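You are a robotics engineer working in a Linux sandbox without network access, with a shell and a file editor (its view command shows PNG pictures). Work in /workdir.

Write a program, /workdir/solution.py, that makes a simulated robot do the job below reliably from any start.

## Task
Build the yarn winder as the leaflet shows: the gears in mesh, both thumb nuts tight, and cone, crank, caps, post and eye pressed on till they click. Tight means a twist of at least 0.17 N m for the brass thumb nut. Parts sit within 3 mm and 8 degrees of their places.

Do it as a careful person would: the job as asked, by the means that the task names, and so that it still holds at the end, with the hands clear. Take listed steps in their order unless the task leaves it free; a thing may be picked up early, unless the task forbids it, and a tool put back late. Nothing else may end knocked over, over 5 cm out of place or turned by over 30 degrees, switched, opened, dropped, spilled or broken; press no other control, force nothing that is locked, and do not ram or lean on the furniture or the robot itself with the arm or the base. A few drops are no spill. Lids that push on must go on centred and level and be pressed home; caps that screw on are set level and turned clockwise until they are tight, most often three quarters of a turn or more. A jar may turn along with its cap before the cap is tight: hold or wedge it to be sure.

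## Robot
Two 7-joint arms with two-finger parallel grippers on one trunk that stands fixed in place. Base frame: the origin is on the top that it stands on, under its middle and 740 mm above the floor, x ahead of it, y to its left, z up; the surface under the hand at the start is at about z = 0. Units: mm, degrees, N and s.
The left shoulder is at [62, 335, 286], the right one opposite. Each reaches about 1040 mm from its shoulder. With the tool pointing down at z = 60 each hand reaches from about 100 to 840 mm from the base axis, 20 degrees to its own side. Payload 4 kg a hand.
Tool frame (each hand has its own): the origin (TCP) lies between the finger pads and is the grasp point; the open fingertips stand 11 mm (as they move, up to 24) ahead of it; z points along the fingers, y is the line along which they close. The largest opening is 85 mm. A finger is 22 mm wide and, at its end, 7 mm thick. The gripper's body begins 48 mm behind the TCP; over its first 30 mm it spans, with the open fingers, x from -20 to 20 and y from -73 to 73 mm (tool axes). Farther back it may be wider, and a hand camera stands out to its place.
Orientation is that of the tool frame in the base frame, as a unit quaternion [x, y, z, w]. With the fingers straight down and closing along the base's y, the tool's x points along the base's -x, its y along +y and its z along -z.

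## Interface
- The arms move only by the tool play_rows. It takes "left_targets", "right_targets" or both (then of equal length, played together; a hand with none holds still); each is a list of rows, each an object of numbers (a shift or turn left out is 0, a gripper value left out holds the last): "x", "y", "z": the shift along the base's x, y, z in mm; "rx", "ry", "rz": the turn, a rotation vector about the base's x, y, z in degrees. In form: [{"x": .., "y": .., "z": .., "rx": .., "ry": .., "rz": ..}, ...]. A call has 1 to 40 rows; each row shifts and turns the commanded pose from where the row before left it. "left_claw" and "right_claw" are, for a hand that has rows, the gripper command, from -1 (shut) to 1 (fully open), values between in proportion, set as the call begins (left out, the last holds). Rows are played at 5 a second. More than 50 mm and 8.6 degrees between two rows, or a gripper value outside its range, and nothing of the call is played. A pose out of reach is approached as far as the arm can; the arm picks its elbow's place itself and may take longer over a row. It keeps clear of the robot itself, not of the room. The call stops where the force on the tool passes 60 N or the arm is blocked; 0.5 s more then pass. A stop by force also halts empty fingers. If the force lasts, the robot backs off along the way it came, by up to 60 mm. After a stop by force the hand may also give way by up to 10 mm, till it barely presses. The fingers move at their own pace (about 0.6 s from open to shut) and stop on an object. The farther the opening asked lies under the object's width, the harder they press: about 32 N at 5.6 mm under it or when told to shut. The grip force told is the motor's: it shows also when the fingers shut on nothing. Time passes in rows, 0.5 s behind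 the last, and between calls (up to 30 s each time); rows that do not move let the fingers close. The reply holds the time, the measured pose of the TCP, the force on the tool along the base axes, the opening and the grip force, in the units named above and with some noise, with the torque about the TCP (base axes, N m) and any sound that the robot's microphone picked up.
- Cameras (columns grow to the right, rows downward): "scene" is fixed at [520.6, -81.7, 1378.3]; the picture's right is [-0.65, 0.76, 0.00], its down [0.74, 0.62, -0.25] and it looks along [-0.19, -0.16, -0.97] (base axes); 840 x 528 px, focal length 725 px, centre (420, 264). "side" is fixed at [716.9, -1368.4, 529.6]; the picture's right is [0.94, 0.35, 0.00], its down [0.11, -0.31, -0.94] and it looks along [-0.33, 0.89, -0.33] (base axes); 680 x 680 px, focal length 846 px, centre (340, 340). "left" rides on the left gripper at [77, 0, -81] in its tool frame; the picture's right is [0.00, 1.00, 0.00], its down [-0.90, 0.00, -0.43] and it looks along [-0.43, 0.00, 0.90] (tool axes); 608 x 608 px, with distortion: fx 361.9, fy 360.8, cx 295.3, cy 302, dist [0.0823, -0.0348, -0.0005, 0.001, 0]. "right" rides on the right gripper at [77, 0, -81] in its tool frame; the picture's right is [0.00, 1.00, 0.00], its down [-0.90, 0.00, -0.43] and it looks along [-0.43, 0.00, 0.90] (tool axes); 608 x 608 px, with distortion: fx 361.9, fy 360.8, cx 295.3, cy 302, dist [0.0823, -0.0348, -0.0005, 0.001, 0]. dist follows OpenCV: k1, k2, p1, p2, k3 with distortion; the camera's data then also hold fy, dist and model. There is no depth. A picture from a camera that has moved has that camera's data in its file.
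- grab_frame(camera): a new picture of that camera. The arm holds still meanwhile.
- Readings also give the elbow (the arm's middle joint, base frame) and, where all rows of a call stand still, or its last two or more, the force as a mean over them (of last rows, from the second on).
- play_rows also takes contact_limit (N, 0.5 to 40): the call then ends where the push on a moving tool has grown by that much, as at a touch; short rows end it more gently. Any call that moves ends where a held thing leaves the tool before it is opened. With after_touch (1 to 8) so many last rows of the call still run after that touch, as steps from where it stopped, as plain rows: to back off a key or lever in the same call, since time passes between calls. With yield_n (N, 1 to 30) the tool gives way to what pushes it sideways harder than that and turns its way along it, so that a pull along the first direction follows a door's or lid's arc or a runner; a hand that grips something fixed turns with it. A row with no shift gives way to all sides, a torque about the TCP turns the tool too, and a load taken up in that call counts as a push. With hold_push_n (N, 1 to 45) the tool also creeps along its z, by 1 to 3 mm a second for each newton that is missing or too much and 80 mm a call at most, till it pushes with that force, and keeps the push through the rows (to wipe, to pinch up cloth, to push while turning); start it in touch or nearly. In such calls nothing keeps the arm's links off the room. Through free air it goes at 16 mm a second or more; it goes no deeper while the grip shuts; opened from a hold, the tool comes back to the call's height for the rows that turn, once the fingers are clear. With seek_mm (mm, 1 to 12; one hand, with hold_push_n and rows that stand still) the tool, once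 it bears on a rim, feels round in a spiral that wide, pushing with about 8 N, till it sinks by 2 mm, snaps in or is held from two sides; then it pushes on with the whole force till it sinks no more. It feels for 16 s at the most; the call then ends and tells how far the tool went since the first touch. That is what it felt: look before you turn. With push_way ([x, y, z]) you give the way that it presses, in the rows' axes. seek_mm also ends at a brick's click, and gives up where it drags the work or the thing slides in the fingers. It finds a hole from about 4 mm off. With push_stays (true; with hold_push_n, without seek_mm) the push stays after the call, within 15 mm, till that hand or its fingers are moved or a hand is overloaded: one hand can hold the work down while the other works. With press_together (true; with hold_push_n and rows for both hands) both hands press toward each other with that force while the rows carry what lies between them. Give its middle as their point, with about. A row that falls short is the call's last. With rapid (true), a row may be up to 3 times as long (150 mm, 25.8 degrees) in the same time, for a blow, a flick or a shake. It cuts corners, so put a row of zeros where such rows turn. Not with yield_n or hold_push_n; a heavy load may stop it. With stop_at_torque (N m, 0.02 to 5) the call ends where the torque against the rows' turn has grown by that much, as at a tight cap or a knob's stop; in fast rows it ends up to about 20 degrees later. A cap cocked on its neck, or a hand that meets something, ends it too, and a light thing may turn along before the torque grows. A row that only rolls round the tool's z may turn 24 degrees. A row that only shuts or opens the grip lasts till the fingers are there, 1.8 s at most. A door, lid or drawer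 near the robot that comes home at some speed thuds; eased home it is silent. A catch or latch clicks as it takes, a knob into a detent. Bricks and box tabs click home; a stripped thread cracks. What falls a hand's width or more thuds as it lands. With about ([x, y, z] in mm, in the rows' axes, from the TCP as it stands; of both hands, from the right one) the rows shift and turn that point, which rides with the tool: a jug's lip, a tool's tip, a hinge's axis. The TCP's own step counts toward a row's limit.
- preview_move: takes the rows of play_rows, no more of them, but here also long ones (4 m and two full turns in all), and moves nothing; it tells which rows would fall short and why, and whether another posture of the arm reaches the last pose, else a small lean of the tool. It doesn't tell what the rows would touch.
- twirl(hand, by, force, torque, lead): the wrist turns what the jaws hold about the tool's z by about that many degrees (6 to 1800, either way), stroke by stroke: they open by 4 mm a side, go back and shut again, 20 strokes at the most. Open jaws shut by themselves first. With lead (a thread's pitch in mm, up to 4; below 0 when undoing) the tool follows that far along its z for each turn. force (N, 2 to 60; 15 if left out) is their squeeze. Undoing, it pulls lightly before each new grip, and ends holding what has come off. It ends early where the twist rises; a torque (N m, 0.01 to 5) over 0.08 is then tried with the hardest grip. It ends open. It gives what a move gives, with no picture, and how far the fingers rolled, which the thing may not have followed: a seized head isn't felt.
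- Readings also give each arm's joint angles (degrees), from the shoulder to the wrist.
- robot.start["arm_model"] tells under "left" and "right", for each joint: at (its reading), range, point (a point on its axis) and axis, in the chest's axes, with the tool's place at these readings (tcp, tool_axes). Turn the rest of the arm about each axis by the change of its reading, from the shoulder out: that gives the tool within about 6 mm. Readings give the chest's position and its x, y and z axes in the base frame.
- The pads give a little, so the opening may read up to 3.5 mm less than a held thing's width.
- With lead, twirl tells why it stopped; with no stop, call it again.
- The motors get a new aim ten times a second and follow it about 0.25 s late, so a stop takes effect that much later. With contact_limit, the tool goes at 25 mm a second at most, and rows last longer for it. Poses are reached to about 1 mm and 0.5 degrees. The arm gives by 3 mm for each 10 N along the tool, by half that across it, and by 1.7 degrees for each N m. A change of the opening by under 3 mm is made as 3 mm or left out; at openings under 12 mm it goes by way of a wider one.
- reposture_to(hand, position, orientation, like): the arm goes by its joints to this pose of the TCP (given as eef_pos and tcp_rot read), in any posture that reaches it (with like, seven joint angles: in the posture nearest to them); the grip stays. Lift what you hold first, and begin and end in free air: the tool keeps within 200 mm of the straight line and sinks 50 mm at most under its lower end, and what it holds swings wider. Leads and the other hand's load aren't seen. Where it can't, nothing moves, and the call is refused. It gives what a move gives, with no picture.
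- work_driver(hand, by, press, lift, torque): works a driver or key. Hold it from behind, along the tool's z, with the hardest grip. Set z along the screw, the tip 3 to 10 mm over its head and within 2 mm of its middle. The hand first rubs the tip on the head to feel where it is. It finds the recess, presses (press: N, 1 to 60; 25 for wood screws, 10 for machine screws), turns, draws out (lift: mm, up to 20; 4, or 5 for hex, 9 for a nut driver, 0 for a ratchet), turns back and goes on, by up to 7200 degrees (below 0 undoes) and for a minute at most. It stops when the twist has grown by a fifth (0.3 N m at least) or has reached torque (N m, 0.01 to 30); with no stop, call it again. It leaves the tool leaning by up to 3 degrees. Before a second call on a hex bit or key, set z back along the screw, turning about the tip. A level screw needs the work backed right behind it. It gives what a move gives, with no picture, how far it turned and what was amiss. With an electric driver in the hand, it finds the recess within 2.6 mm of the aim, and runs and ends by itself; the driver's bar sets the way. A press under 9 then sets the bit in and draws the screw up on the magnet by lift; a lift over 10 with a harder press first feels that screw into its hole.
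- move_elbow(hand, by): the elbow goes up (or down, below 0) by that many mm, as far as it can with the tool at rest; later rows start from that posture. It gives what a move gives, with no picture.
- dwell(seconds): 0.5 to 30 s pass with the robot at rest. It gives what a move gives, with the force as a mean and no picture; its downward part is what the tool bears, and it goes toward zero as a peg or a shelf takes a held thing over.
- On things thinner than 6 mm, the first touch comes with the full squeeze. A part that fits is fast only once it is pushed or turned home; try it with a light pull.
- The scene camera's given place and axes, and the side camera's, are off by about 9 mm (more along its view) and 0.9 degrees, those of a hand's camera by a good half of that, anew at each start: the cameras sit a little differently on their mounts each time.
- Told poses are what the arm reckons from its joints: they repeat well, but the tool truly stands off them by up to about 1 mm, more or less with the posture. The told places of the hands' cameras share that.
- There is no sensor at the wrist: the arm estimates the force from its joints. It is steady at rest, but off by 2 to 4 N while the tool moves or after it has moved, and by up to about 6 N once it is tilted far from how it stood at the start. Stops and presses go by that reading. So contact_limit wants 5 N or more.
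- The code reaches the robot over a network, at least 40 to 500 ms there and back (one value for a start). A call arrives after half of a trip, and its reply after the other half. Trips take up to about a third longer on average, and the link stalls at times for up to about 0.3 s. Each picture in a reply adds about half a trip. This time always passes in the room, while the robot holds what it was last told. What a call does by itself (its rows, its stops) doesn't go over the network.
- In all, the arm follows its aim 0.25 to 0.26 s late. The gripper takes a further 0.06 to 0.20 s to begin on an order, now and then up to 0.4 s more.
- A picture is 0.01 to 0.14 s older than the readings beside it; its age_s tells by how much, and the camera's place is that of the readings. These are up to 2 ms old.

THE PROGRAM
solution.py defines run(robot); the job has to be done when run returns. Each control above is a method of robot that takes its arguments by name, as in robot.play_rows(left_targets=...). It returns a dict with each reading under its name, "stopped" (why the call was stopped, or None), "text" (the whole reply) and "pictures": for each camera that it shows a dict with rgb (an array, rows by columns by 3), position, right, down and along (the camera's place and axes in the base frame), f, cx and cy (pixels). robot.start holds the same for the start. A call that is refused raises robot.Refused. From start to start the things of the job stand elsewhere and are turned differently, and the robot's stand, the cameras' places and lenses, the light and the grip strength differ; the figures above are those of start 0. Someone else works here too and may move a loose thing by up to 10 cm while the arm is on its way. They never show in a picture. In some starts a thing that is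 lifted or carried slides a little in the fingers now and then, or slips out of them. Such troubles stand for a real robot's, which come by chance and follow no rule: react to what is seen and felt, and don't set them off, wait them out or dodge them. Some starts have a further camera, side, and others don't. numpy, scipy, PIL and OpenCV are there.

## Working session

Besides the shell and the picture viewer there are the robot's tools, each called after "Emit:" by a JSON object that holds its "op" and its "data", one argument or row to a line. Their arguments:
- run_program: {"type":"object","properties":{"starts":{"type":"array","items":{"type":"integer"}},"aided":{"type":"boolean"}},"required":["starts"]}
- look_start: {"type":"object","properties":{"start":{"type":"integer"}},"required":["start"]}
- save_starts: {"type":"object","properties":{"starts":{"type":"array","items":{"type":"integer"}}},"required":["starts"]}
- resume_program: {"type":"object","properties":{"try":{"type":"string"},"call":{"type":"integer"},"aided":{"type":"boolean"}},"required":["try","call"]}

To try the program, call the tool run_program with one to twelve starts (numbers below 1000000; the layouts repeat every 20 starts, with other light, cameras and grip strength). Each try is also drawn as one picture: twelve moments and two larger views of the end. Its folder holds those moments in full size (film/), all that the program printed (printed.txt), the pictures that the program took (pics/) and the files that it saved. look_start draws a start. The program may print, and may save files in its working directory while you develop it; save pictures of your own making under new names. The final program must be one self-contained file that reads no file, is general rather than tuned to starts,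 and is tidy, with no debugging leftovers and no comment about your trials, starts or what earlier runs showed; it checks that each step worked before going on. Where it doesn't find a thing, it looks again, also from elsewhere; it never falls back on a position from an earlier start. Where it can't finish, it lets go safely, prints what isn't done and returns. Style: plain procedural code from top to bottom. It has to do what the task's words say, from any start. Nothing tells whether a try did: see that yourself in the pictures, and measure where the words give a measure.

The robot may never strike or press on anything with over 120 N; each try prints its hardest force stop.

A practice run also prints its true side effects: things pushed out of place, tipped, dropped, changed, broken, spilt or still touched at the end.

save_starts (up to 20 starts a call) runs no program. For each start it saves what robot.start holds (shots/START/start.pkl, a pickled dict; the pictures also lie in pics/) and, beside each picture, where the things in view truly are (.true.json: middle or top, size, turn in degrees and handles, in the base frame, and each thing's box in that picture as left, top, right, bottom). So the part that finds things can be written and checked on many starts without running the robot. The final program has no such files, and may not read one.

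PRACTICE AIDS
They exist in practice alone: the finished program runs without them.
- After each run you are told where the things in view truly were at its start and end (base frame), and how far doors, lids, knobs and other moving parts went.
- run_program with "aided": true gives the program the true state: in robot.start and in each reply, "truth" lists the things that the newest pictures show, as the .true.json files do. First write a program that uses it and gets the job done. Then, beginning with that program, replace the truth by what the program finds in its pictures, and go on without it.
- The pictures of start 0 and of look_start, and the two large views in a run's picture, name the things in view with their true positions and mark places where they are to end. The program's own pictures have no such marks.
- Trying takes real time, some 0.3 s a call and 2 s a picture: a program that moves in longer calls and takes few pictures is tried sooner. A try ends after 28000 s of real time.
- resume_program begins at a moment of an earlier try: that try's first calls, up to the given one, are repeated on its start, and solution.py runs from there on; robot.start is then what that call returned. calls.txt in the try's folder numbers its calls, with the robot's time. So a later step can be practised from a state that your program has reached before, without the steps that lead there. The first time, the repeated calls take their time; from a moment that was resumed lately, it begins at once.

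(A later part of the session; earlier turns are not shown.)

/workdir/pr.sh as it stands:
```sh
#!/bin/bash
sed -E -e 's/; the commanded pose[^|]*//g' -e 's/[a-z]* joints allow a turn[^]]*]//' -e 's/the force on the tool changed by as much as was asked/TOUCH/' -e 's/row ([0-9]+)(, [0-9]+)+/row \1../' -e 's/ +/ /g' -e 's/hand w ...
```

```bash
cd /workdir && cat src/i_build.py
```

```text
# ---------------------------------------------------------------- building

def make_step(name, kind, on, place, entry, fit="loose", alike=15, turns=(), sweep=0):
    """A step of the leaflet.

    entry: the height over its seat where the part meets what takes it. alike: the turn after which it looks the same.
    turns: the turns to try where it stops short. sweep: how far the hand has to turn with it.
    """
    rest = {"loose": 2, "socket": 2, "thread": 8, "click": 4}[fit]
    return Record(name=name, kind=kind, on=on, place=pose(place), entry=entry, fit=fit, alike=alike, turns=turns,
                  sweep=sweep, rest=rest)


MESH, SQUARE = (6, -6, 12, -12, 18), (5, -5)
STEPS = [
    make_step("first bush", "bush", "base", (AXLES[0], 0, 14), 30),
    make_step("second bush", "bush", "base", (AXLES[1], 0, 14), 30),
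    make_step("third bush", "bush", "base", (AXLES[2], 0, 14), 30),
    make_step("pinion", "pinion", "base", (AXLES[0], 0, 16.9), 27, alike=180),
    make_step("double gear", "double gear", "base", (AXLES[1], 0, 16.9), 27, alike=180, turns=MESH),
    make_step("drive gear", "drive gear", "base", (AXLES[2], 0, 16.9), 27, alike=180, turns=MESH),
    make_step("first spacer", "spacer", "base", (STUDS[0], 0, 14), 52),
    make_step("second spacer", "spacer", "base", (STUDS[1], 0, 14), 52),
    make_step("bridge", "bridge", "base", (15, 0, 46), 36, alike=360, turns=(1, -1, 0)),
    make_step("first nut", "nut", "base", (STUDS[0], 0, 54), 12, "thread", sweep=72),
    make_step("second nut", "nut", "base", (STUDS[1], 0, 54), 12, "thread", sweep=72),
    make_step("platter", "platter", "pinion", (0, 0, 55), 10, "socket", turns=range(-10, -101, -10), sweep=100),
    make_step("cone", "cone", "platter", (0, 0, 11), 16, "click"),
    make_step("green cap", "green cap", "cone", (0, 0, 70), 8, "click"),
    make_step("crank", "crank", "drive gear", (0, 0, 55), 10, "click", 360, (10, -10, 20, -20, 32, -32, 45)),
    make_step("grip", "grip", "crank", (CRANK_PIN, 0, 13), 32),
    make_step("end cap", "end cap", "crank", (CRANK_PIN, 0, 37.5), 7.5, "click"),
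    make_step("post", "post", "base", (*POST_PEG, 14), 14.5, "click", 90, SQUARE),
    make_step("eye", "eye", "post", (0, 0, 91.7), 9.3, "click", 180, SQUARE),
]
TURNING = ("pinion", "double gear", "drive gear", "crank", "grip", "end cap")


def step_for(kind):
    return next(step for step in STEPS if step.kind == kind)


def move_built(name, motion):
    """Moves a built part on the map, with all that sits on it."""
    world.built[name].T = motion @ world.built[name].T
    for step in STEPS:
        if step.on == name and step.name in world.built:
            move_built(step.name, motion)


def fit_winder(view, start, reaches=(8, 5, 3, 2, 1.5)):
    """Fits the parts that don't turn, from a start pose of the base. Returns the pose and the score."""
    things = [thing for thing in world.built.values() if thing.kind not in TURNING]
    moved = [Record(kind=thing.kind, T=start @ inv(world.base.T) @ thing.T) for thing in things]
    motion, score = fit_edges(moved, [view], (3, 3, 0, 0, 0, 1.5), reaches, others=all_but(*things))
    return motion @ start, score


def look_at_winder(view):
    """Follows the winder, which stands loose, by the edges of what is built so far."""
    T, score = fit_winder(view, world.base.T)
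    if score < 0.42:
        starts = [world.base.T @ pose((x, y, 0)) for x, y in itertools.product((-6, 0, 6), repeat=2)]
        T, score = max([fit_winder(view, start) for start in starts], key=lambda fit: fit[1])
    log("winder", step_between(world.base.T, T), "%.2f" % score)  #D
    if score < 0.25:
        keep("lost_winder", view, None, 304, 1)  #D
        world.winder_lost = True
        raise Setback("the winder is not where it was")
    move_built("base", T @ inv(world.base.T))


def find_winder():
    """Finds the winder again after it has been moved."""
    views = []
    for _ in range(5):
        view = look_down(world.base.T[:3, 3], 250, lambda view: novelty(view, views))
        if view:
            views.append(view)
            rough = spot_base(view)[1]
            starts = [rough @ pose((x, y, 0)) for x in range(-24, 25, 8) for y in (-6, 0, 6)]
            T, score = max([fit_winder(view, start) for start in starts], key=lambda fit: fit[1])
            log("find winder", fmt(T), score)  #D
            if score > 0.4:
                move_built("base", T @ inv(world.base.T))
                world.winder_lost = False
                return
    raise Setback("the winder was not found again")


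def look_at_support(step, view):
    """Measures the part that takes the next one, which has some play and may have turned."""
    if step.on in ("base", "pinion"):
        return
    thing = world.built[step.on]
    turns = {"drive gear": range(-8, 9, 4), "crank": range(-30, 31, 5)}.get(step.on, [0])
    fits = [fit_thing(thing, [view], (0.15, 0.15, 0, 0, 0, 8 * (len(turns) > 1)), thing.T @ spin(turn)) for turn in turns]
    T, score = max(fits, key=lambda fit: fit[1] - 0.001 * abs(step_between(thing.T, fit[0])[5]))
    log("support", step.on, step_between(thing.T, T), [round(float(f[1]), 2) for f in fits])  #D
    if score > 0.25 and norm(T[:3, 3] - thing.T[:3, 3]) < 2.5:
        move_built(step.on, T @ inv(thing.T))


def height_over(part, seat):
    return part.T[2, 3] - seat[2, 3]


def line_up(part, step):
    """Brings a held part just over its seat, by a picture of both. Returns the seat."""
    hand = part.hand
    cost, turn = best_seat(hand, step, inv(part.in_hand), part.width, obstacles(part))
    if cost == np.inf:
        raise Setback(f"the {part.kind} can't be put in as it is held")
    for _ in range(3):
        goal = seat_of(step) @ spin(turn) @ inv(part.in_hand)
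        reach(hand, raised(goal, step.entry + 14), work=goal)
        view = photograph(hand)
        look_at_held_part(part, view)
        look_at_winder(view)
        look_at_support(step, view)
        keep("line_" + part.kind, view, part.T[:3, 3], 200, 2)  #D
        seat = seat_of(step) @ spin(turn)
        if norm(step_between(goal, seat @ inv(part.in_hand))) < 7:
            break
    go_straight(hand, raised(seat, step.entry + 3) @ inv(part.in_hand))
    log("hover", step_between(seat, part.T), readings(hand))  #D
    return seat


def push(hand, force, steps=still(4), **options):
    play(hand, steps, hold_push_n=force, push_way=[0, 0, -1], **options)
    log("push", force, options, readings(hand), said()[-60:])  #D


def work_down(part, step, seat):
    """Lowers a part, feeling and turning where it stops short. Tells whether it got in."""
    hand = part.hand
    go_straight(hand, raised(seat, -2) @ inv(part.in_hand), pace=4, contact_limit=7)
    log("lower", step_between(seat, part.T), readings(hand))  #D
    stuck_at = height_over(part, seat) if step.fit == "socket" and height_over(part, seat) > step.entry - 2 else np.inf
    for turn in (*step.turns, None):
        if step.rest < height_over(part, seat) < stuck_at - 1.2:
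            before = height_over(part, seat)
            push(hand, 8, seek_mm=3)
            log("sought", step_between(seat, part.T))  #D
            stuck_at = height_over(part, seat)
            if stuck_at < before - 2:
                seat = pose((part.T[:3, 3] - seat[:3, 3]) * (1, 1, 0)) @ seat
        if height_over(part, seat) <= min(step.rest + 3, step.entry - 3) or turn is None:
            break
        goal = raised(seat @ spin(turn), height_over(part, seat)) @ inv(part.in_hand)
        poses = [tool(hand)] + line(tool(hand), goal, 10, 5.5)
        push(hand, 4, [step_between(a, b) for a, b in zip(poses, poses[1:])])
        log("twist", turn, step_between(seat, part.T))  #D
    return height_over(part, seat) <= min(step.rest + 3, step.entry - 3)


def lift_off(part, step, seat):
    go_straight(part.hand, raised(tool(part.hand), step.entry + 10 - height_over(part, seat)), pace=8)


def put_on(part, step):
    """Gets a held part onto what takes it. Returns its seat, turned as the part is."""
    for _ in range(4):
        seat = line_up(part, step)
        if work_down(part, step, seat) or has_clicked(step):
            return seat @ spin(heading((inv(seat) @ part.T)[:3, 0]))
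        lift_off(part, step, seat)
    raise Setback(f"the {step.name} would not go on")


def has_clicked(step):
    return step.fit == "click" and world.click_heard


def press_till_click(part, hand):
    """Presses on the top of a part with the shut fingers, harder and harder."""
    above, corners = tool(hand), SHAPES[part.kind].corners
    top = apply(part.T, (0, 0, corners[norm(corners[:, :2], axis=1) < 20, 2].max()))
    goal = pose(top - above[:3, 3]) @ raised(above, fingertip(0))
    set_jaws(hand, 0)
    go_straight(hand, raised(goal, 6))
    go_straight(hand, raised(goal, -6), pace=4, contact_limit=7)
    for force in (26, 35, 44):
        if not world.click_heard:
            push(hand, force)
            log("pressed", step_between(goal, tool(hand)))  #D
    go_straight(hand, above)
    set_jaws(hand, part.width + 8)


def screw_down(part, step, seat):
    """Turns a nut clockwise, stroke by stroke, till it takes the twist asked for. Tells whether it did."""
    hand, stops = part.hand, []
    home = raised(seat, 1) @ inv(part.in_hand)
    part.hand = None
    for stroke in range(50):
        twist = 0.3 if stroke < 36 else 0.22
        stopped = play(hand, still(1) + [np.r_[0, 0, 0, 0, 0, -step.sweep / 4]] * 4, 0, stop_at_torque=twist)
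        stops.append("torque" in (stopped or ""))
        if stroke % 10 == 0 or stroke > 28 or stopped: log("stroke", stroke, step_between(home, tool(hand)), readings(hand))  #D
        if opening(hand) < 0.6 * part.width:
            return False
        if sum(stops[-5:]) >= 3:
            return True
        back = step_between(tool(hand), home)
        play(hand, still(1) + [back * (1, 1, 1, 1, 1, 0)] + [back * (0, 0, 0, 0, 0, 0.25)] * 4, part.width + 8)
    return False


def height_as_seen(part, step, seat, hand):
    """Lets go, draws the hand back and measures how far over its seat the part sits."""
    part.hand, part.T, world.built[step.name] = None, seat, part
    set_jaws(hand, part.width + 8)
    top = apply(raised(seat, step.entry), SHAPES[part.kind].corners)[:, 2].max()
    go_straight(hand, raised(tool(hand), max(top + 30 - tool(hand)[2, 3], 0, 45 - norm(step_between(tool(hand), seat @ part.grasp.G)[:3]))))
    view = photograph(hand)
    look_at_winder(view)
    if step.on == "crank":
        look_at_support(step, view)
    seat = part.T
    spread = (0, 0, 2, 0, 0, 0 if is_round(part.kind, seat) else 8)
    fits = [fit_thing(part, [view], spread, raised(seat, height)) for height in np.arange(0, step.entry + 3, 3)]
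    T, score = max(fits, key=lambda fit: fit[1] - 0.002 * abs(fit[0][2, 3] - seat[2, 3]))
    log("check", part.kind, step_between(seat, T), "%.2f" % score, [(e["foot_top_z"], e["yaw"], e["tilt"]) for e in view.truth or [] if norm(e["centre"] - apply(seat, SHAPES[part.kind].middle)) < 16 and part.kind.split()[-1] in e["name"]])  #D
    keep("done_" + part.kind, view, part.T[:3, 3], 200, 2)  #D
    if score < 0.15 and not has_clicked(step):
        lose(world.built.pop(step.name))
        raise Setback(f"the {step.name} is not on its seat")
    part.T = raised(T, seat[2, 3] - T[2, 3])
    return T[2, 3] - seat[2, 3]


def grip_again(part, step, hand, height):
    """Takes hold of a part that sits too high. Returns its seat."""
    seat = world.built.pop(step.name).T
    part.T = raised(seat, height)
    grip(part, hand, part.grasp)
    return seat


def put_in(part, step):
    """Builds a held part in, and checks that it sits home."""
    hand, world.click_heard = part.hand, False
    for _ in range(3):
        seat = put_on(part, step)
        if step.fit == "click" and not world.click_heard:
            push(hand, 20)
            log("pushed", step_between(seat, part.T))  #D
        height = height_as_seen(part, step, seat, hand)
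        if step.fit == "click" and not world.click_heard and height < step.entry - 2:
            press_till_click(part, hand)
            height = height_as_seen(part, step, part.T, hand)
        if has_clicked(step) or step.fit != "click" and height < 4:
            part.T = part.T @ spin(-step.alike * round(heading((inv(seat_of(step)) @ part.T)[:3, 0]) / step.alike))
            return
        lift_off(part, step, grip_again(part, step, hand, height))
    raise Setback(f"the {step.name} does not sit as it should")


def screw_in(part, step):
    """Screws a held nut down tight, and checks that it sits home."""
    hand, seat = part.hand, put_on(part, step)
    for tries_left in (2, 1, 0):
        tight = screw_down(part, step, seat)
        height = height_as_seen(part, step, seat, hand)
        if tight and abs(height) < 2.8:
            return
        if tries_left:
            seat = grip_again(part, step, hand, height)
    raise DeadEnd(f"the {step.name} does not get tight")


def tidy_up(step):
    """After a setback: frees the hands, and finds again whatever has gone astray."""
    for hand in HANDS:
        if held_by(hand):
            put_aside(held_by(hand))
    if world.winder_lost:
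        find_winder()
    if world.last_seen is not None or not loose_parts(step.kind):
        find_again()
    if not loose_parts(step.kind):
        world.things = all_but(*loose_parts())
        survey()
    if not loose_parts(step.kind):
        raise DeadEnd(f"the {step.kind} was not found")


def build(step):
    world.barred = []
    for world.setbacks in range(16):
        try:
            tidy_up(step)
            save_state(step.name)  #D
            log("STEP", step.name, world.setbacks, "call", len(world.shots) + world.calls)  #D
            return screw_in(fetch(step), step) if step.fit == "thread" else put_in(fetch(step), step)
        except Setback as setback:
            print(f"{step.name}: {setback}")
            log("SETBACK", setback)  #D
    raise DeadEnd(f"the {step.name} could not be built in")


def clear_hands():
    for hand in HANDS:
        try:
            if held_by(hand):
                put_aside(held_by(hand))
            follow_route(hand, over(hand, tool(hand), 300, 2), 85)
        except Setback as setback:
            print(setback)


def run(robot):
    steps = list(STEPS)
    try:
        survey(set_up(robot))
        while steps:
            build(steps[0])
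            del steps[0]
        print("The yarn winder is built.")
    except (Setback, DeadEnd) as reason:
        print(f"Stopped: {reason}. Not done:", ", ".join(step.name for step in steps))
    clear_hands()
```

```bash
cd /workdir && W=210 ./pr.sh 028_start44 | grep -v posture | awk '/STEP first spacer 0/{f=1} f' | head -120
```

```text
[759s c211 p55] STEP first spacer 0 call 266
[770s c213 p56] look spacer [-0.4 0.7 -0. 0. 0. 0. ] fit 0.91 share 1.01 score 0.74
[777s c216 p56] grip spacer right tilt 0 [-0.2 0.1 0.7 -0.2 0.2 0. ] F [-1.22, -1.69, -0.26] M [0.27, -0.2, 0.1] w 15.8 g 28.9
[781s c219 p56] DROP spacer 7 8 (-61.9,-0.1,79.2) yaw 60.1 lean 0.3
[783s c220 p56] SETBACK dropped
[791s c222 p57] search 0 ['spacer'] [ 370. -154. 6.]
[800s c224 p58] search 1 ['spacer'] [ 370. -129. 6.]
[805s c226 p59] search 2 ['spacer'] [ 620. -153. 6.]
[815s c228 p60] search 3 ['spacer'] [ 321. -480. 6.]
[862s c238 p63] examined spacer [143. 26. 8.] promise 0.20 (135.7,-24.3,8.0) yaw -92.4 lean 90.0 score 0.34 colour -0.01 even 1 certainty 1.9
[862s c238 p63] truth [] at [-197.5 -232.4 8.4]
[896s c240 p64] search 4 ['spacer'] [144. 120. 6.]
[924s c246 p67] examined spacer [ 212. -789. 8.] promise 0.17 (254.7,-786.4,21.8) yaw 0.4 lean 90.0 score 0.20 colour -0.00 even 1 certainty 0.0
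[960s c248 p68] search 5 ['spacer'] [ 620. -253. 6.]
[986s c254 p71] examined spacer [ 364. -312. 8.] promise 0.18 (326.3,-330.8,0.0) yaw -2.2 lean 65.0 score 0.19 colour -0.19 even 0 certainty 0.0
[1034s c260 p74] examined spacer [ 406. -140. 8.] promise 0.16 (456.0,-172.9,17.2) yaw -179.3 lean 89.7 score 0.30 colour 0.01 even 0 certainty 1.4
[1034s c260 p74] truth [] at [-47.5 86.4 17.6]
[1081s c266 p77] examined spacer [ 496. -294. 8.] promise 0.16 (499.3,-292.9,7.7) yaw -90.0 lean 90.0 score 0.22 colour 0.12 even 1 certainty 0.0
[1081s c266 p77] STEP first spacer 1 call 343
[1110s c268 p78] look spacer [-0.2 0.4 -0.1 0. 0. 0. ] fit 0.90 share 1.01 score 0.81
[1116s c271 p78] grip spacer right tilt 0 [ 0. -0.2 0.4 -0. -0.2 -0.3] F [-0.15, 0.77, -0.66] M [-0.19, 0.11, 0.02] w 15.8 g 28.9
[1122s c274 p79] in hand spacer [-1.2 0. 0.1 -0. -0. -0. ] 0.49 loose 0.53
[1122s c274 p79] winder [0.8 0.2 0. 0. 0. 0.1] 0.62
[1124s c275 p79] hover [ 0.4 0. 55.5 0.1 -0. 0. ] F [-0.4, 0.5, 0.7] M [-0.16, -0.09, 0.12] w 15.8 g 29.2
[1127s c276 p79] lower [ 0. -0.2 31.8 0.1 -0. 0. ] F [-0.4, -0.6, 1.7] M [0.12, 0.03, 0.12] w 15.8 g 29.0
[1136s c277 p79] push 8 {'seek_mm': 3} F [-0.55, -1.07, 7.52] M [-0.02, -0.08, -0.03] w 15.8 g 29.2 d from two sides
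[1136s c277 p79] sought [ 0.4 -1.1 31.9 0.5 0.4 0.5]
[1139s c280 p80] in hand spacer [ 0.1 0.2 0.1 -0. -0. -0. ] 0.45 loose 0.48
[1139s c280 p80] winder [ 0.8 -0.5 0. 0. 0. -0.4] 0.63
[1142s c281 p80] hover [-0.8 -0.5 55.3 0.3 -0. -0.1] F [-0.4, -1.0, -1.0] M [0.06, 0.0, 0.11] w 15.8 g 28.4
[1144s c282 p80] lower [ 0.4 -0.4 31.5 0.4 -0. -0.1] F [1.1, -0.8, 0.9] M [0.01, 0.16, 0.09] w 15.8 g 28.5
[1151s c283 p80] push 8 {'seek_mm': 3} F [-1.14, -1.5, 7.32] M [0.35, -0.12, 0.02] w 15.8 g 28.3 d from two sides
[1151s c283 p80] sought [-0.8 -0.2 31.8 -0.2 -0.7 -0.5]
[1154s c286 p81] in hand spacer [ 0.4 -0.2 0.1 -0. -0. -0. ] 0.41 loose 0.53
[1154s c286 p81] winder [-0.6 0.6 0. 0. 0. 0.4] 0.62
[1157s c287 p81] hover [ 0.3 -0.6 54.7 -0.1 -0. 0.1] F [0.7, -0.6, -0.7] M [0.11, 0.11, 0.1] w 15.8 g 28.9
[1159s c288 p81] lower [ 0.2 -0.5 37.7 -0.1 -0. 0.1] F [0.2, 1.1, 0.7] M [-0.08, 0.0, 0.07] w 15.8 g 28.6
[1177s c289 p81] push 8 {'seek_mm': 3} F [-1.41, -1.21, 5.8] M [0.01, -0.03, -0.03] w 15.8 g 28.8 the right tool went since the first touch: [-4.8, 2.9, 0.0]
[1177s c289 p81] sought [-4.5 2. 31.6 -0.6 -0.2 0. ]
[1180s c292 p82] in hand spacer [-0.6 0.1 0. 0. 0. 0. ] 0.47 loose 0.51
[1180s c292 p82] winder [-3.1 1.9 0. 0. 0. 1.7] 0.62
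[1184s c293 p82] hover [ 0.1 -0.2 55. 0.3 0.1 -0.3] F [-0.3, 0.0, -1.6] M [-0.05, -0.04, 0.09] w 15.8 g 29.2
[1187s c294 p82] lower [ 0.5 -0.1 31.5 0.3 0.1 0.2] F [-0.9, -1.7, -1.8] M [0.29, -0.1, 0.03] w 15.8 g 28.4
[1194s c295 p82] push 8 {'seek_mm': 3} F [-1.97, -2.07, 6.18] M [0.04, 0.13, 0.08] w 15.8 g 28.9 d from two sides
[1194s c295 p82] sought [ 0. 0. 31.5 -0.3 -0.6 -0.4]
[1195s c296 p82] SETBACK the first spacer would not go on
[1202s c300 p83] in hand spacer [0.3 0.3 0. 0. 0. 0. ] 0.52 loose 0.52
[1206s c302 p83] set down spacer [-0.5 1.3 -1. 0. -0. 0.1] F [0.6, 0.2, 1.5] M [-0.05, 0.13, 0.11] w 15.8 g 28.7
[1209s c304 p83] STEP first spacer 2 call 387
[1212s c306 p84] look spacer [ 0.5 0.1 -0.1 0. 0. 0. ] fit 0.89 share 1.01 score 0.74
[1218s c309 p84] grip spacer right tilt 0 [ 0.2 0.3 -0.4 0.4 0. 0.2] F [0.87, -0.09, -0.21] M [0.02, 0.1, 0.13] w 15.8 g 29.0
[1222s c312 p85] in hand spacer [-0.3 0.3 0.1 -0. 0. 0. ] 0.43 loose 0.51
[1222s c312 p85] winder [-0.3 0.9 0. 0. 0. 0.1] 0.79
[1225s c313 p85] hover [ 0.3 -0.1 54.4 -0.1 -0. -0.2] F [1.3, -0.6, 0.4] M [0.09, 0.16, 0.14] w 15.8 g 28.5
[1227s c314 p85] lower [-0. 0.4 32.2 -0.1 0.1 -0.2] F [0.3, 0.2, -1.9] M [-0.07, -0.01, 0.04] w 15.8 g 28.7
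[1237s c315 p85] push 8 {'seek_mm': 3} F [-1.21, -0.66, 5.71] M [-0.05, 0.06, 0.07] w 15.8 g 28.7 d from two sides
[1237s c315 p85] sought [ 0. 0.2 32.5 1. -0.4 0.1]
[1240s c318 p86] in hand spacer [ 0.3 0.2 0. -0. -0. 0. ] 0.39 loose 0.48
[1240s c318 p86] winder [-0.2 0. 0. 0. 0. 0. ] 0.78
[1242s c319 p86] hover [-0.5 0.3 55.5 0.1 0.3 0.1] F [-1.2, 0.6, -0.3] M [-0.03, -0.21, 0.14] w 15.8 g 29.2
[1245s c320 p86] lower [-0.5 0.1 32.2 0.1 0.3 0.1] F [0.4, -0.2, 1.2] M [0.04, 0.11, 0.11] w 15.8 g 28.9
[1254s c321 p86] push 8 {'seek_mm': 3} F [0.1, 0.29, 6.55] M [-0.05, 0.12, 0.0] w 15.8 g 29.0 d from two sides
[1254s c321 p86] sought [ 0.1 -0.5 32.2 0.9 -0. 0.3]
[1258s c324 p87] in hand spacer [ 0.1 -0. 0.1 -0. -0. 0. ] 0.39 loose 0.51
[1258s c324 p87] winder [-0. -0.8 0. 0. 0. 0. ] 0.79
[1260s c325 p87] hover [ 0.1 -0.3 55.1 -0.1 0. 0.2] F [0.6, 1.8, 0.5] M [-0.35, 0.11, 0.2] w 15.8 g 29.0
[1262s c326 p87] lower [-0.4 0.1 32.1 -0.2 0.1 0.2] F [-1.2, 1.1, 0.1] M [-0.18, -0.28, 0.06] w 15.8 g 28.4
[1280s c327 p87] push 8 {'seek_mm': 3} F [0.64, 0.45, 6.7] M [0.13, 0.05, 0.04] w 15.8 g 28.7 the right tool went since the first touch: [-2.6, -1.4, 0.0]
[1280s c327 p87] sought [-3.4 0.1 32.2 1.1 0.6 0.9]
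[1283s c330 p88] in hand spacer [-0.3 0. 0.1 0. 0. 0. ] 0.47 loose 0.50
[1283s c330 p88] winder [-2. -0.3 0. 0. 0. 1.2] 0.77
[1286s c331 p88] hover [-0.1 0.3 55.1 -0.1 0.2 -0.1] F [-0.2, 0.0, 1.4] M [0.06, -0.1, 0.1] w 15.8 g 28.7
[1288s c332 p88] lower [-0.4 0.8 32.1 0.1 -0. -0.1] F [-1.7, 0.2, 0.4] M [-0.04, -0.13, 0.13] w 15.8 g 28.4
[1297s c333 p88] push 8 {'seek_mm': 3} F [-0.68, -1.25, 6.0] M [0.02, -0.2, 0.01] w 15.8 g 29.0 d from two sides
[1297s c333 p88] sought [ 1.1 -0.8 32.2 0.8 0.2 0.3]
[1299s c334 p88] SETBACK the first spacer would not go on
[1304s c338 p89] in hand spacer [-0.4 0.1 0.1 -0. 0. 0. ] 0.52 loose 0.53
[1308s c340 p89] set down spacer [ 0.5 0.4 -0.4 -0. -0. 0.3] F [-0.6, -0.1, -0.1] M [-0.05, -0.07, 0.21] w 15.8 g 28.5
[1311s c342 p89] STEP first spacer 3 call 431
[1313s c344 p90] look spacer [ 1.1 0.3 -0. 0. 0. 0. ] fit 0.87 share 1.01 score 0.74
[1319s c347 p90] grip spacer right tilt 0 [-0. 0.1 0.3 0.1 -0.4 -0.3] F [-1.35, 0.73, 0.6] M [-0.14, -0.2, 0.06] w 15.8 g 29.0
[1324s c350 p91] in hand spacer [-0.2 0.3 0. 0. 0. -0. ] 0.41 loose 0.52
[1324s c350 p91] winder [ 1.2 -1.6 0. 0. 0. -0.3] 0.78
[1326s c351 p91] hover [-0.8 -0.5 55.4 0.1 0.3 0.3] F [-0.2, -0.5, -0.5] M [0.1, -0.04, 0.12] w 15.8 g 28.9
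[1328s c352 p91] lower [-0.5 0. 38.4 0.1 0.3 0.3] F [0.6, 0.7, 0.7] M [-0.08, 0.16, 0.09] w 15.8 g 28.5
[1331s c353 p91] push 8 {'seek_mm': 3} F [-0.74, -0.18, 6.56] M [-0.07, -0.09, 0.15] w 15.8 g 29.2 d from two sides
[1331s c353 p91] sought [-0.4 0.2 32.3 0.1 0.3 0.3]
[1334s c356 p92] in hand spacer [ 0.2 -0. 0.1 0. -0. 0. ] 0.45 loose 0.51
[1334s c356 p92] winder [-0.1 0. 0. 0. 0. 0. ] 0.79
[1337s c357 p92] hover [-0.1 -0.5 55.5 -0.1 -0.2 -0.4] F [-0.5, -0.6, -0.2] M [0.04, -0.03, 0.04] w 15.8 g 28.4
[1339s c358 p92] lower [ 0.2 0.4 32.2 -0.1 -0.2 -0.4] F [0.6, 0.9, 0.8] M [-0.25, 0.08, 0.09] w 15.8 g 28.4
[1350s c359 p92] push 8 {'seek_mm': 3} F [-0.41, -0.19, 6.08] M [0.13, 0.16, 0.03] w 15.8 g 29.0 d from two sides
[1350s c359 p92] sought [-4.7 0.3 32.2 1.2 -0.1 -0.1]
[1354s c362 p93] in hand spacer [ 0.1 -0.1 0.1 -0. 0. 0. ] 0.52 loose 0.53
[1354s c362 p93] winder [-1.8 -0.2 0. 0. 0. 1.2] 0.77
[1356s c363 p93] hover [ 0.7 -0.1 54.7 0.3 0.1 0.1] F [0.3, -0.8, -0.7] M [0.13, 0.09, 0.05] w 15.8 g 28.8
[1358s c364 p93] lower [ 0.3 0.3 32.2 0.3 0.1 0.1] F [1.1, -1.5, 0.7] M [0.08, 0.22, 0.14] w 15.8 g 29.2
[1365s c365 p93] push 8 {'seek_mm': 3} F [-1.37, -2.09, 7.3] M [0.1, 0.11, -0.03] w 15.8 g 28.9 d from two sides
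[1365s c365 p93] sought [-0.5 0.8 32.2 -0. -1.1 -0.5]
[1369s c368 p94] in hand spacer [-0.1 0.3 0.1 -0. 0. 0. ] 0.46 loose 0.48
[1369s c368 p94] winder [-0.3 0.5 0. 0. 0. 0.1] 0.75
[1371s c369 p94] hover [ 0. -0.3 54.7 0.1 -0.2 0. ] F [-0.1, -0.1, 0.0] M [-0.06, 0.02, 0.08] w 15.8 g 28.5
[1373s c370 p94] lower [ 0.3 0.1 31.9 -0.1 0.2 0. ] F [1.5, 0.8, -1.1] M [-0.11, 0.21, 0.07] w 15.8 g 28.5
[1385s c371 p94] push 8 {'seek_mm': 3} F [-1.15, -0.77, 6.17] M [0.2, 0.15, -0.09] w 15.8 g 28.5 d from two sides
[1385s c371 p94] sought [ 1.1 -0. 32. 0.2 -0.2 0.2]
[1387s c372 p94] SETBACK the first spacer would not go on
[1392s c376 p95] in hand spacer [-0.2 0. 0.1 -0. 0. 0. ] 0.49 loose 0.54
[1395s c378 p95] set down spacer [ 0.6 0.8 -0.7 0. -0.4 0.2] F [-0.2, 0.0, 1.3] M [0.04, -0.09, 0.11] w 15.8 g 28.2
[1398s c380 p95] STEP first spacer 4 call 475
[1400s c382 p96] look spacer [ 0.5 -0.1 -0. 0. 0. 0. ] fit 0.91 share 1.01 score 0.75
[1407s c385 p96] grip spacer right tilt 0 [-0.4 -0.5 -0.4 0.1 -0.3 -0. ] F [0.69, 0.48, 0.06] M [-0.06, 0.06, 0.06] w 15.8 g 29.0
[1411s c388 p97] in hand spacer [-0. 0.2 0. -0. -0. -0. ] 0.35 USED [-0.9 0.3 1.5 0. 0. -0.2] 0.48
[1411s c388 p97] winder [ 1.2 0.2 0. 0. 0. -0.6] 0.79
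[1413s c389 p97] hover [-0.4 -0.2 54.8 -0. 0.1 0.1] F [0.1, 0.0, -0.2] M [-0.08, -0.09, 0.06] w 15.8 g 28.5
[1415s c390 p97] lower [-0.4 -0.5 50.9 -0. -0. 0.1] F [0.7, -0.8, 0.7] M [0.04, 0.02, 0.06] w 15.8 g 28.7
[1418s c391 p97] push 8 {'seek_mm': 3} F [-0.93, 0.25, 2.71] M [-0.11, -0.08, 0.09] w 15.8 g 29.4 d from two sides
[1418s c391 p97] sought [-0. 0.8 31. 0.4 0. 0. ]
[1427s c394 p98] in hand spacer [-0.7 -0. -0.1 0. -0. -0. ] 0.47 loose 0.51
[1427s c394 p98] winder [ 0.2 -0.8 0. 0. 0. 0. ] 0.62
[1429s c395 p98] hover [-0.6 -0.2 55.2 0.1 -0. 0.2] F [0.2, 0.3, 0.3] M [-0.12, 0.12, 0.08] w 15.8 g 28.6
```

```bash
cd /workdir && cat src/f_refind.py
```

```text
# ---------------------------------------------------------------- finding a part again, however it lies

FLOORS = (0, 14, 54)
REVERSIBLE = ("spacer", "grip", "bridge")


def look_around(kind, point):
    """Pictures of a place from close by, from three sides."""
    views, probes = [], point + 9 * np.vstack([np.eye(3), -np.eye(3)[:2]])

    def worth(view):
        eye, seen = view.told[:3, 3], np.ones(len(probes), bool)
        for thing in world.things:
            seen &= ~hidden(SHAPES[thing.kind], apply(inv(thing.T), eye), apply(inv(thing.T), probes))
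        ways = np.array([(0, 0, 1)] + [unit(earlier.told[:3, 3] - point) for earlier in views])
        return (seen.mean() + 0.05) * np.prod(norm(ways - unit(eye - point), axis=1) + 0.1)

    for _ in range(3):
        attempts = (look_down(point, height + SHAPES[kind].radius, worth) for height in (65, 105, 165))
        views += itertools.islice(filter(None, attempts), 1)
    for view in views:
        sort_pixels(view, True)
        blank_out(view, loose_parts())
    return views


def colour_votes(kind, point, views):
    """How far the views agree that the places around a point have a part's colour. Returns a lookup and the best place."""
    shape = SHAPES[kind]
    cell = np.clip(shape.radius / 12, 1.5, 3.5)
    corner, size = point * (1, 1, 0) - (shape.radius + 45, shape.radius + 45, 0), 2 * shape.radius + 90
    grid = corner + np.stack(np.mgrid[:size:cell, :size:cell, :125:cell], axis=-1)
    votes = 0
    for view in views:
        against = 0.5 * view.open + 0.5 * (view.tint != tint_of(kind)) * view.clear
        image = cv2.GaussianBlur(np.float32(np.where(view.masks[COLOURS[kind]], 1, -against)), (0, 0), 1.5)
        pixels = project(view, grid)
        votes = votes + sample(image, pixels) * in_sight(view, pixels) / len(views)
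    dense = gaussian_filter(votes, np.ptp(shape.corners, axis=0).min() / 4 / cell, mode="constant")
    dense *= np.exp(-(norm(grid - point, axis=-1) / (shape.radius + 70)) ** 2)
    votes = np.pad(gaussian_filter(votes, 0.7), 1, constant_values=-1)

    def lookup(points):
        index = np.clip(((points - corner) / cell + 1.5).astype(int), 0, np.array(votes.shape) - 1)
        return votes[index[..., 0], index[..., 1], index[..., 2]]

    return lookup, grid[np.unravel_index(dense.argmax(), dense.shape)]


def rough_poses(kind, lookup, centre):
    """Moves and turns a swarm of poses into a part's colour. Returns the best that differ from each other."""
    shape = SHAPES[kind]
    probes = shape.cloud[::1 + len(shape.cloud) // 100] - shape.middle
    R = Rotation.random(500, random_state=0).as_matrix()
    places = centre + R[::-1, 0] * shape.radius / 4
    for size in np.geomspace(1, 0.08, 12):
        turns = Rotation.from_rotvec(0.4 * size * np.vstack([np.eye(3), -np.eye(3), np.zeros((7, 3))])).as_matrix()
        shifts = 0.3 * size * shape.radius * np.vstack([np.zeros((7, 3)), np.eye(3), -np.eye(3)])
        turned, shifted = turns @ R[:, None], places[:, None] + shifts
        fits = lookup(probes @ turned.swapaxes(2, 3) + shifted[:, :, None]).mean(axis=2)
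        best = np.arange(len(R)), fits.argmax(axis=1)
        R, places, fits = turned[best], shifted[best], fits[best]
    chosen = []
    for i in np.argsort(-fits):
        T = pose(places[i], Rotation.from_matrix(R[i]).as_rotvec(degrees=True)) @ pose(-shape.middle)
        if len(chosen) < 20 and all(difference(kind, T, other) > 0.35 for other in chosen):
            chosen.append(T)
    middle = pose(apply(chosen[0], shape.middle), (0, 0, heading(chosen[0][:3, 0])))
    return chosen + [middle @ pose(turn=(turn, 0, 0)) @ pose(-shape.middle) for turn in (0, 180)]


def telling_axes(kind):
    """The axes of a part whose directions tell how it lies."""
    return [0, 2] if kind in ("bridge", "crank", "eye") else [2]


def difference(kind, A, B):
    return max(np.abs(A - B)[:3, telling_axes(kind)].max(), norm(apply(A - B, SHAPES[kind].middle)) / 30)


def at_rest(kind, T):
    """The poses near T in which a part rests evenly on the table, the base or the bridge."""
    middle, axes, result = apply(T, SHAPES[kind].middle), telling_axes(kind), []
    for attitude, floor in itertools.product(attitudes(kind), FLOORS):
        (xx, xy), (yx, yy) = T[:2, axes] @ attitude[:2, axes].T
        even = raised(spin(heading((xx + yy, yx - xy))) @ attitude, floor)
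        offset = middle - apply(even, SHAPES[kind].middle)
        if abs(offset[2]) < 7 and np.abs(even - T)[:3, axes].max() < 0.45:
            result.append(pose(offset * (1, 1, 0)) @ even)
    return result


def variants(kind, T):
    """Poses that are easily mistaken for T: turned over, shifted, tipped."""
    shape = SHAPES[kind]
    middle, step = pose(shape.middle), 2 + shape.radius / 8
    changes = [pose((0, 0, z), (180, 0, 0)) for z in (-4, 0, 4)] + [pose(turn=(0, 180, 0)), spin(180)]
    changes += [pose(way * step) for way in np.vstack([np.eye(3), -np.eye(3)])]
    changes += [pose(turn=way * 250 / step / 3) for way in np.vstack([np.eye(3), -np.eye(3)])]
    return [T @ middle @ change @ inv(middle) for change in changes]


def rate_pose(kind, T, views, lookup, even):
    """A candidate and its merit: the length of edges that it explains, less where its colour or place is unlikely."""
    thing, cloud, others = Record(kind=kind, T=T), apply(T, SHAPES[kind].cloud), all_but(*loose_parts())
    lengths = np.array([visible_edges(view, [thing], others)[3].sum() for view in views])
    scores = np.array([fit_edges([thing], [view], (0.3, 0.3, 0.3, 0, 0, 0), (2, 1.5), others=others)[1] for view in views])
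    low = cloud[:, 2].min()
    off = max(-low - 1, min(low - 1.5, abs(low - 14) - 1.5, cdist(cloud[::3], obstacles()).min() - 4), 0)
    thing.score, thing.colour = scores @ lengths / (lengths.sum() + 1), lookup(cloud).mean()
    thing.merit = (thing.score - 0.15) * lengths.sum() * max(0.6 + thing.colour, 0.2) * (1.15 if even else 1 / (1 + off / 2))
    thing.even = even  #D
    return thing


def best_pose(kind, point, views):
    """The pose, free in all directions, that explains the views best."""
    lookup, centre = colour_votes(kind, point, views)
    starts, fits, varied = rough_poses(kind, lookup, centre), [], []
    for _ in range(5):
        for start in starts:
            motion, score = fit_edges([Record(kind=kind, T=start)], views, (3, 3, 3, 10, 10, 10), (9, 6, 4, 2.5, 1.5),
                                      pose(apply(start, SHAPES[kind].middle)), all_but(*loose_parts()))
            fits.append(rate_pose(kind, motion @ start, views, lookup, False))
            fits += [rate_pose(kind, settle(kind, even, views)[0], views, lookup, True) for even in at_rest(kind, fits[-1].T)]
        fits.sort(key=lambda fit: -fit.merit)
        new = [fit.T for fit in fits if all(difference(kind, fit.T, T) > 0.15 for T in varied)][:1]
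        if fits[0].score > 0.45 and any(difference(kind, fits[0].T, T) < 0.15 for T in varied):
            break
        starts, varied = [start for T in new for start in variants(kind, T)], varied + new
    return fits[0]


def examine(suspect):
    """Takes a close look at a place. Notes how the part would lie there, and how sure that is."""
    views, shape = look_around(suspect.kind, suspect.point), SHAPES[suspect.kind]
    suspect.certainty = 0
    if len(views) > 1:
        fit = best_pose(suspect.kind, suspect.point, views)
        turn_over = 180 * (suspect.kind in REVERSIBLE and lean(fit.T) > 90)
        suspect.T = fit.T @ pose(shape.middle, (turn_over, 0, 0)) @ pose(-shape.middle)
        suspect.certainty = fit.merit / shape.radius * (fit.score > 0.28)
        log("examined", suspect.kind, suspect.point.round(), "promise %.2f" % suspect.promise, fmt(suspect.T), "score %.2f colour %.2f even %d certainty %.1f" % (fit.score, fit.colour, fit.even, suspect.certainty))  #D
        for i, view in enumerate(views): keep("exam%d_" % i + suspect.kind, view, apply(suspect.T, shape.middle), 60 + 2 * shape.radius, 200 / (60 + 2 * shape.radius), [suspect])  #D


def suspects_in(view):
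    """Yields the places where a view may show a missing part."""
    sort_pixels(view, True)
    blank_out(view, loose_parts())
    for kind in missing_kinds():
        for T, fit in guesses(view, kind, 0.2):
            T, score = settle(kind, T, [view])
            point = apply(T, SHAPES[kind].middle)
            promise = fit * score * min(400 / norm(point - view.told[:3, 3]), 1) ** 2 * (1.5 if tint_of(kind) else 1)
            yield Record(kind=kind, point=point, promise=promise)


def find_again():
    """Looks for the parts that are missing: first where one was last seen, then farther and farther out."""
    wanted, suspects, examined = likely_places(), [], []
    if world.last_seen is not None:
        wanted = 0.02 * wanted + 0.2 * around(world.last_seen, 300) + around(world.last_seen, 110)
    world.last_seen = None
    for count in range(22):
        if not missing_kinds():
            return
        target, view = look_where_wanted(wanted, 250)
        log("search", count, missing_kinds(), target.round())  #D
        wanted *= (1 - 0.5 * around(target, 90)) * (1 - 0.8 * shown(view) if view else 1)
        suspects += suspects_in(view) if view else []
        for suspect in sorted(suspects, key=lambda suspect: -suspect.promise):
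            repeats = sum(done.kind == suspect.kind and norm(done.point - suspect.point) < 35 for done in examined)
            if (suspect.kind in missing_kinds() and suspect.promise > max(0.3 * 0.85 ** count, 0.06)
                    and repeats <= count // 10 and len(examined) < 2 + count // 2 + len(missing_kinds())):
                examine(suspect)
                examined.append(suspect)
                accept_examined([suspect], 2.5)
        accept_examined(examined, 2.5 if count < 5 else 1.5)


def accept_examined(examined, least_certainty):
    for suspect in sorted(examined, key=lambda suspect: -suspect.certainty):
        if (suspect.certainty > least_certainty and suspect.kind in missing_kinds()
                and not any(overlap(suspect, part) for part in loose_parts(suspect.kind))):
            add_thing(suspect.kind, suspect.T)
```

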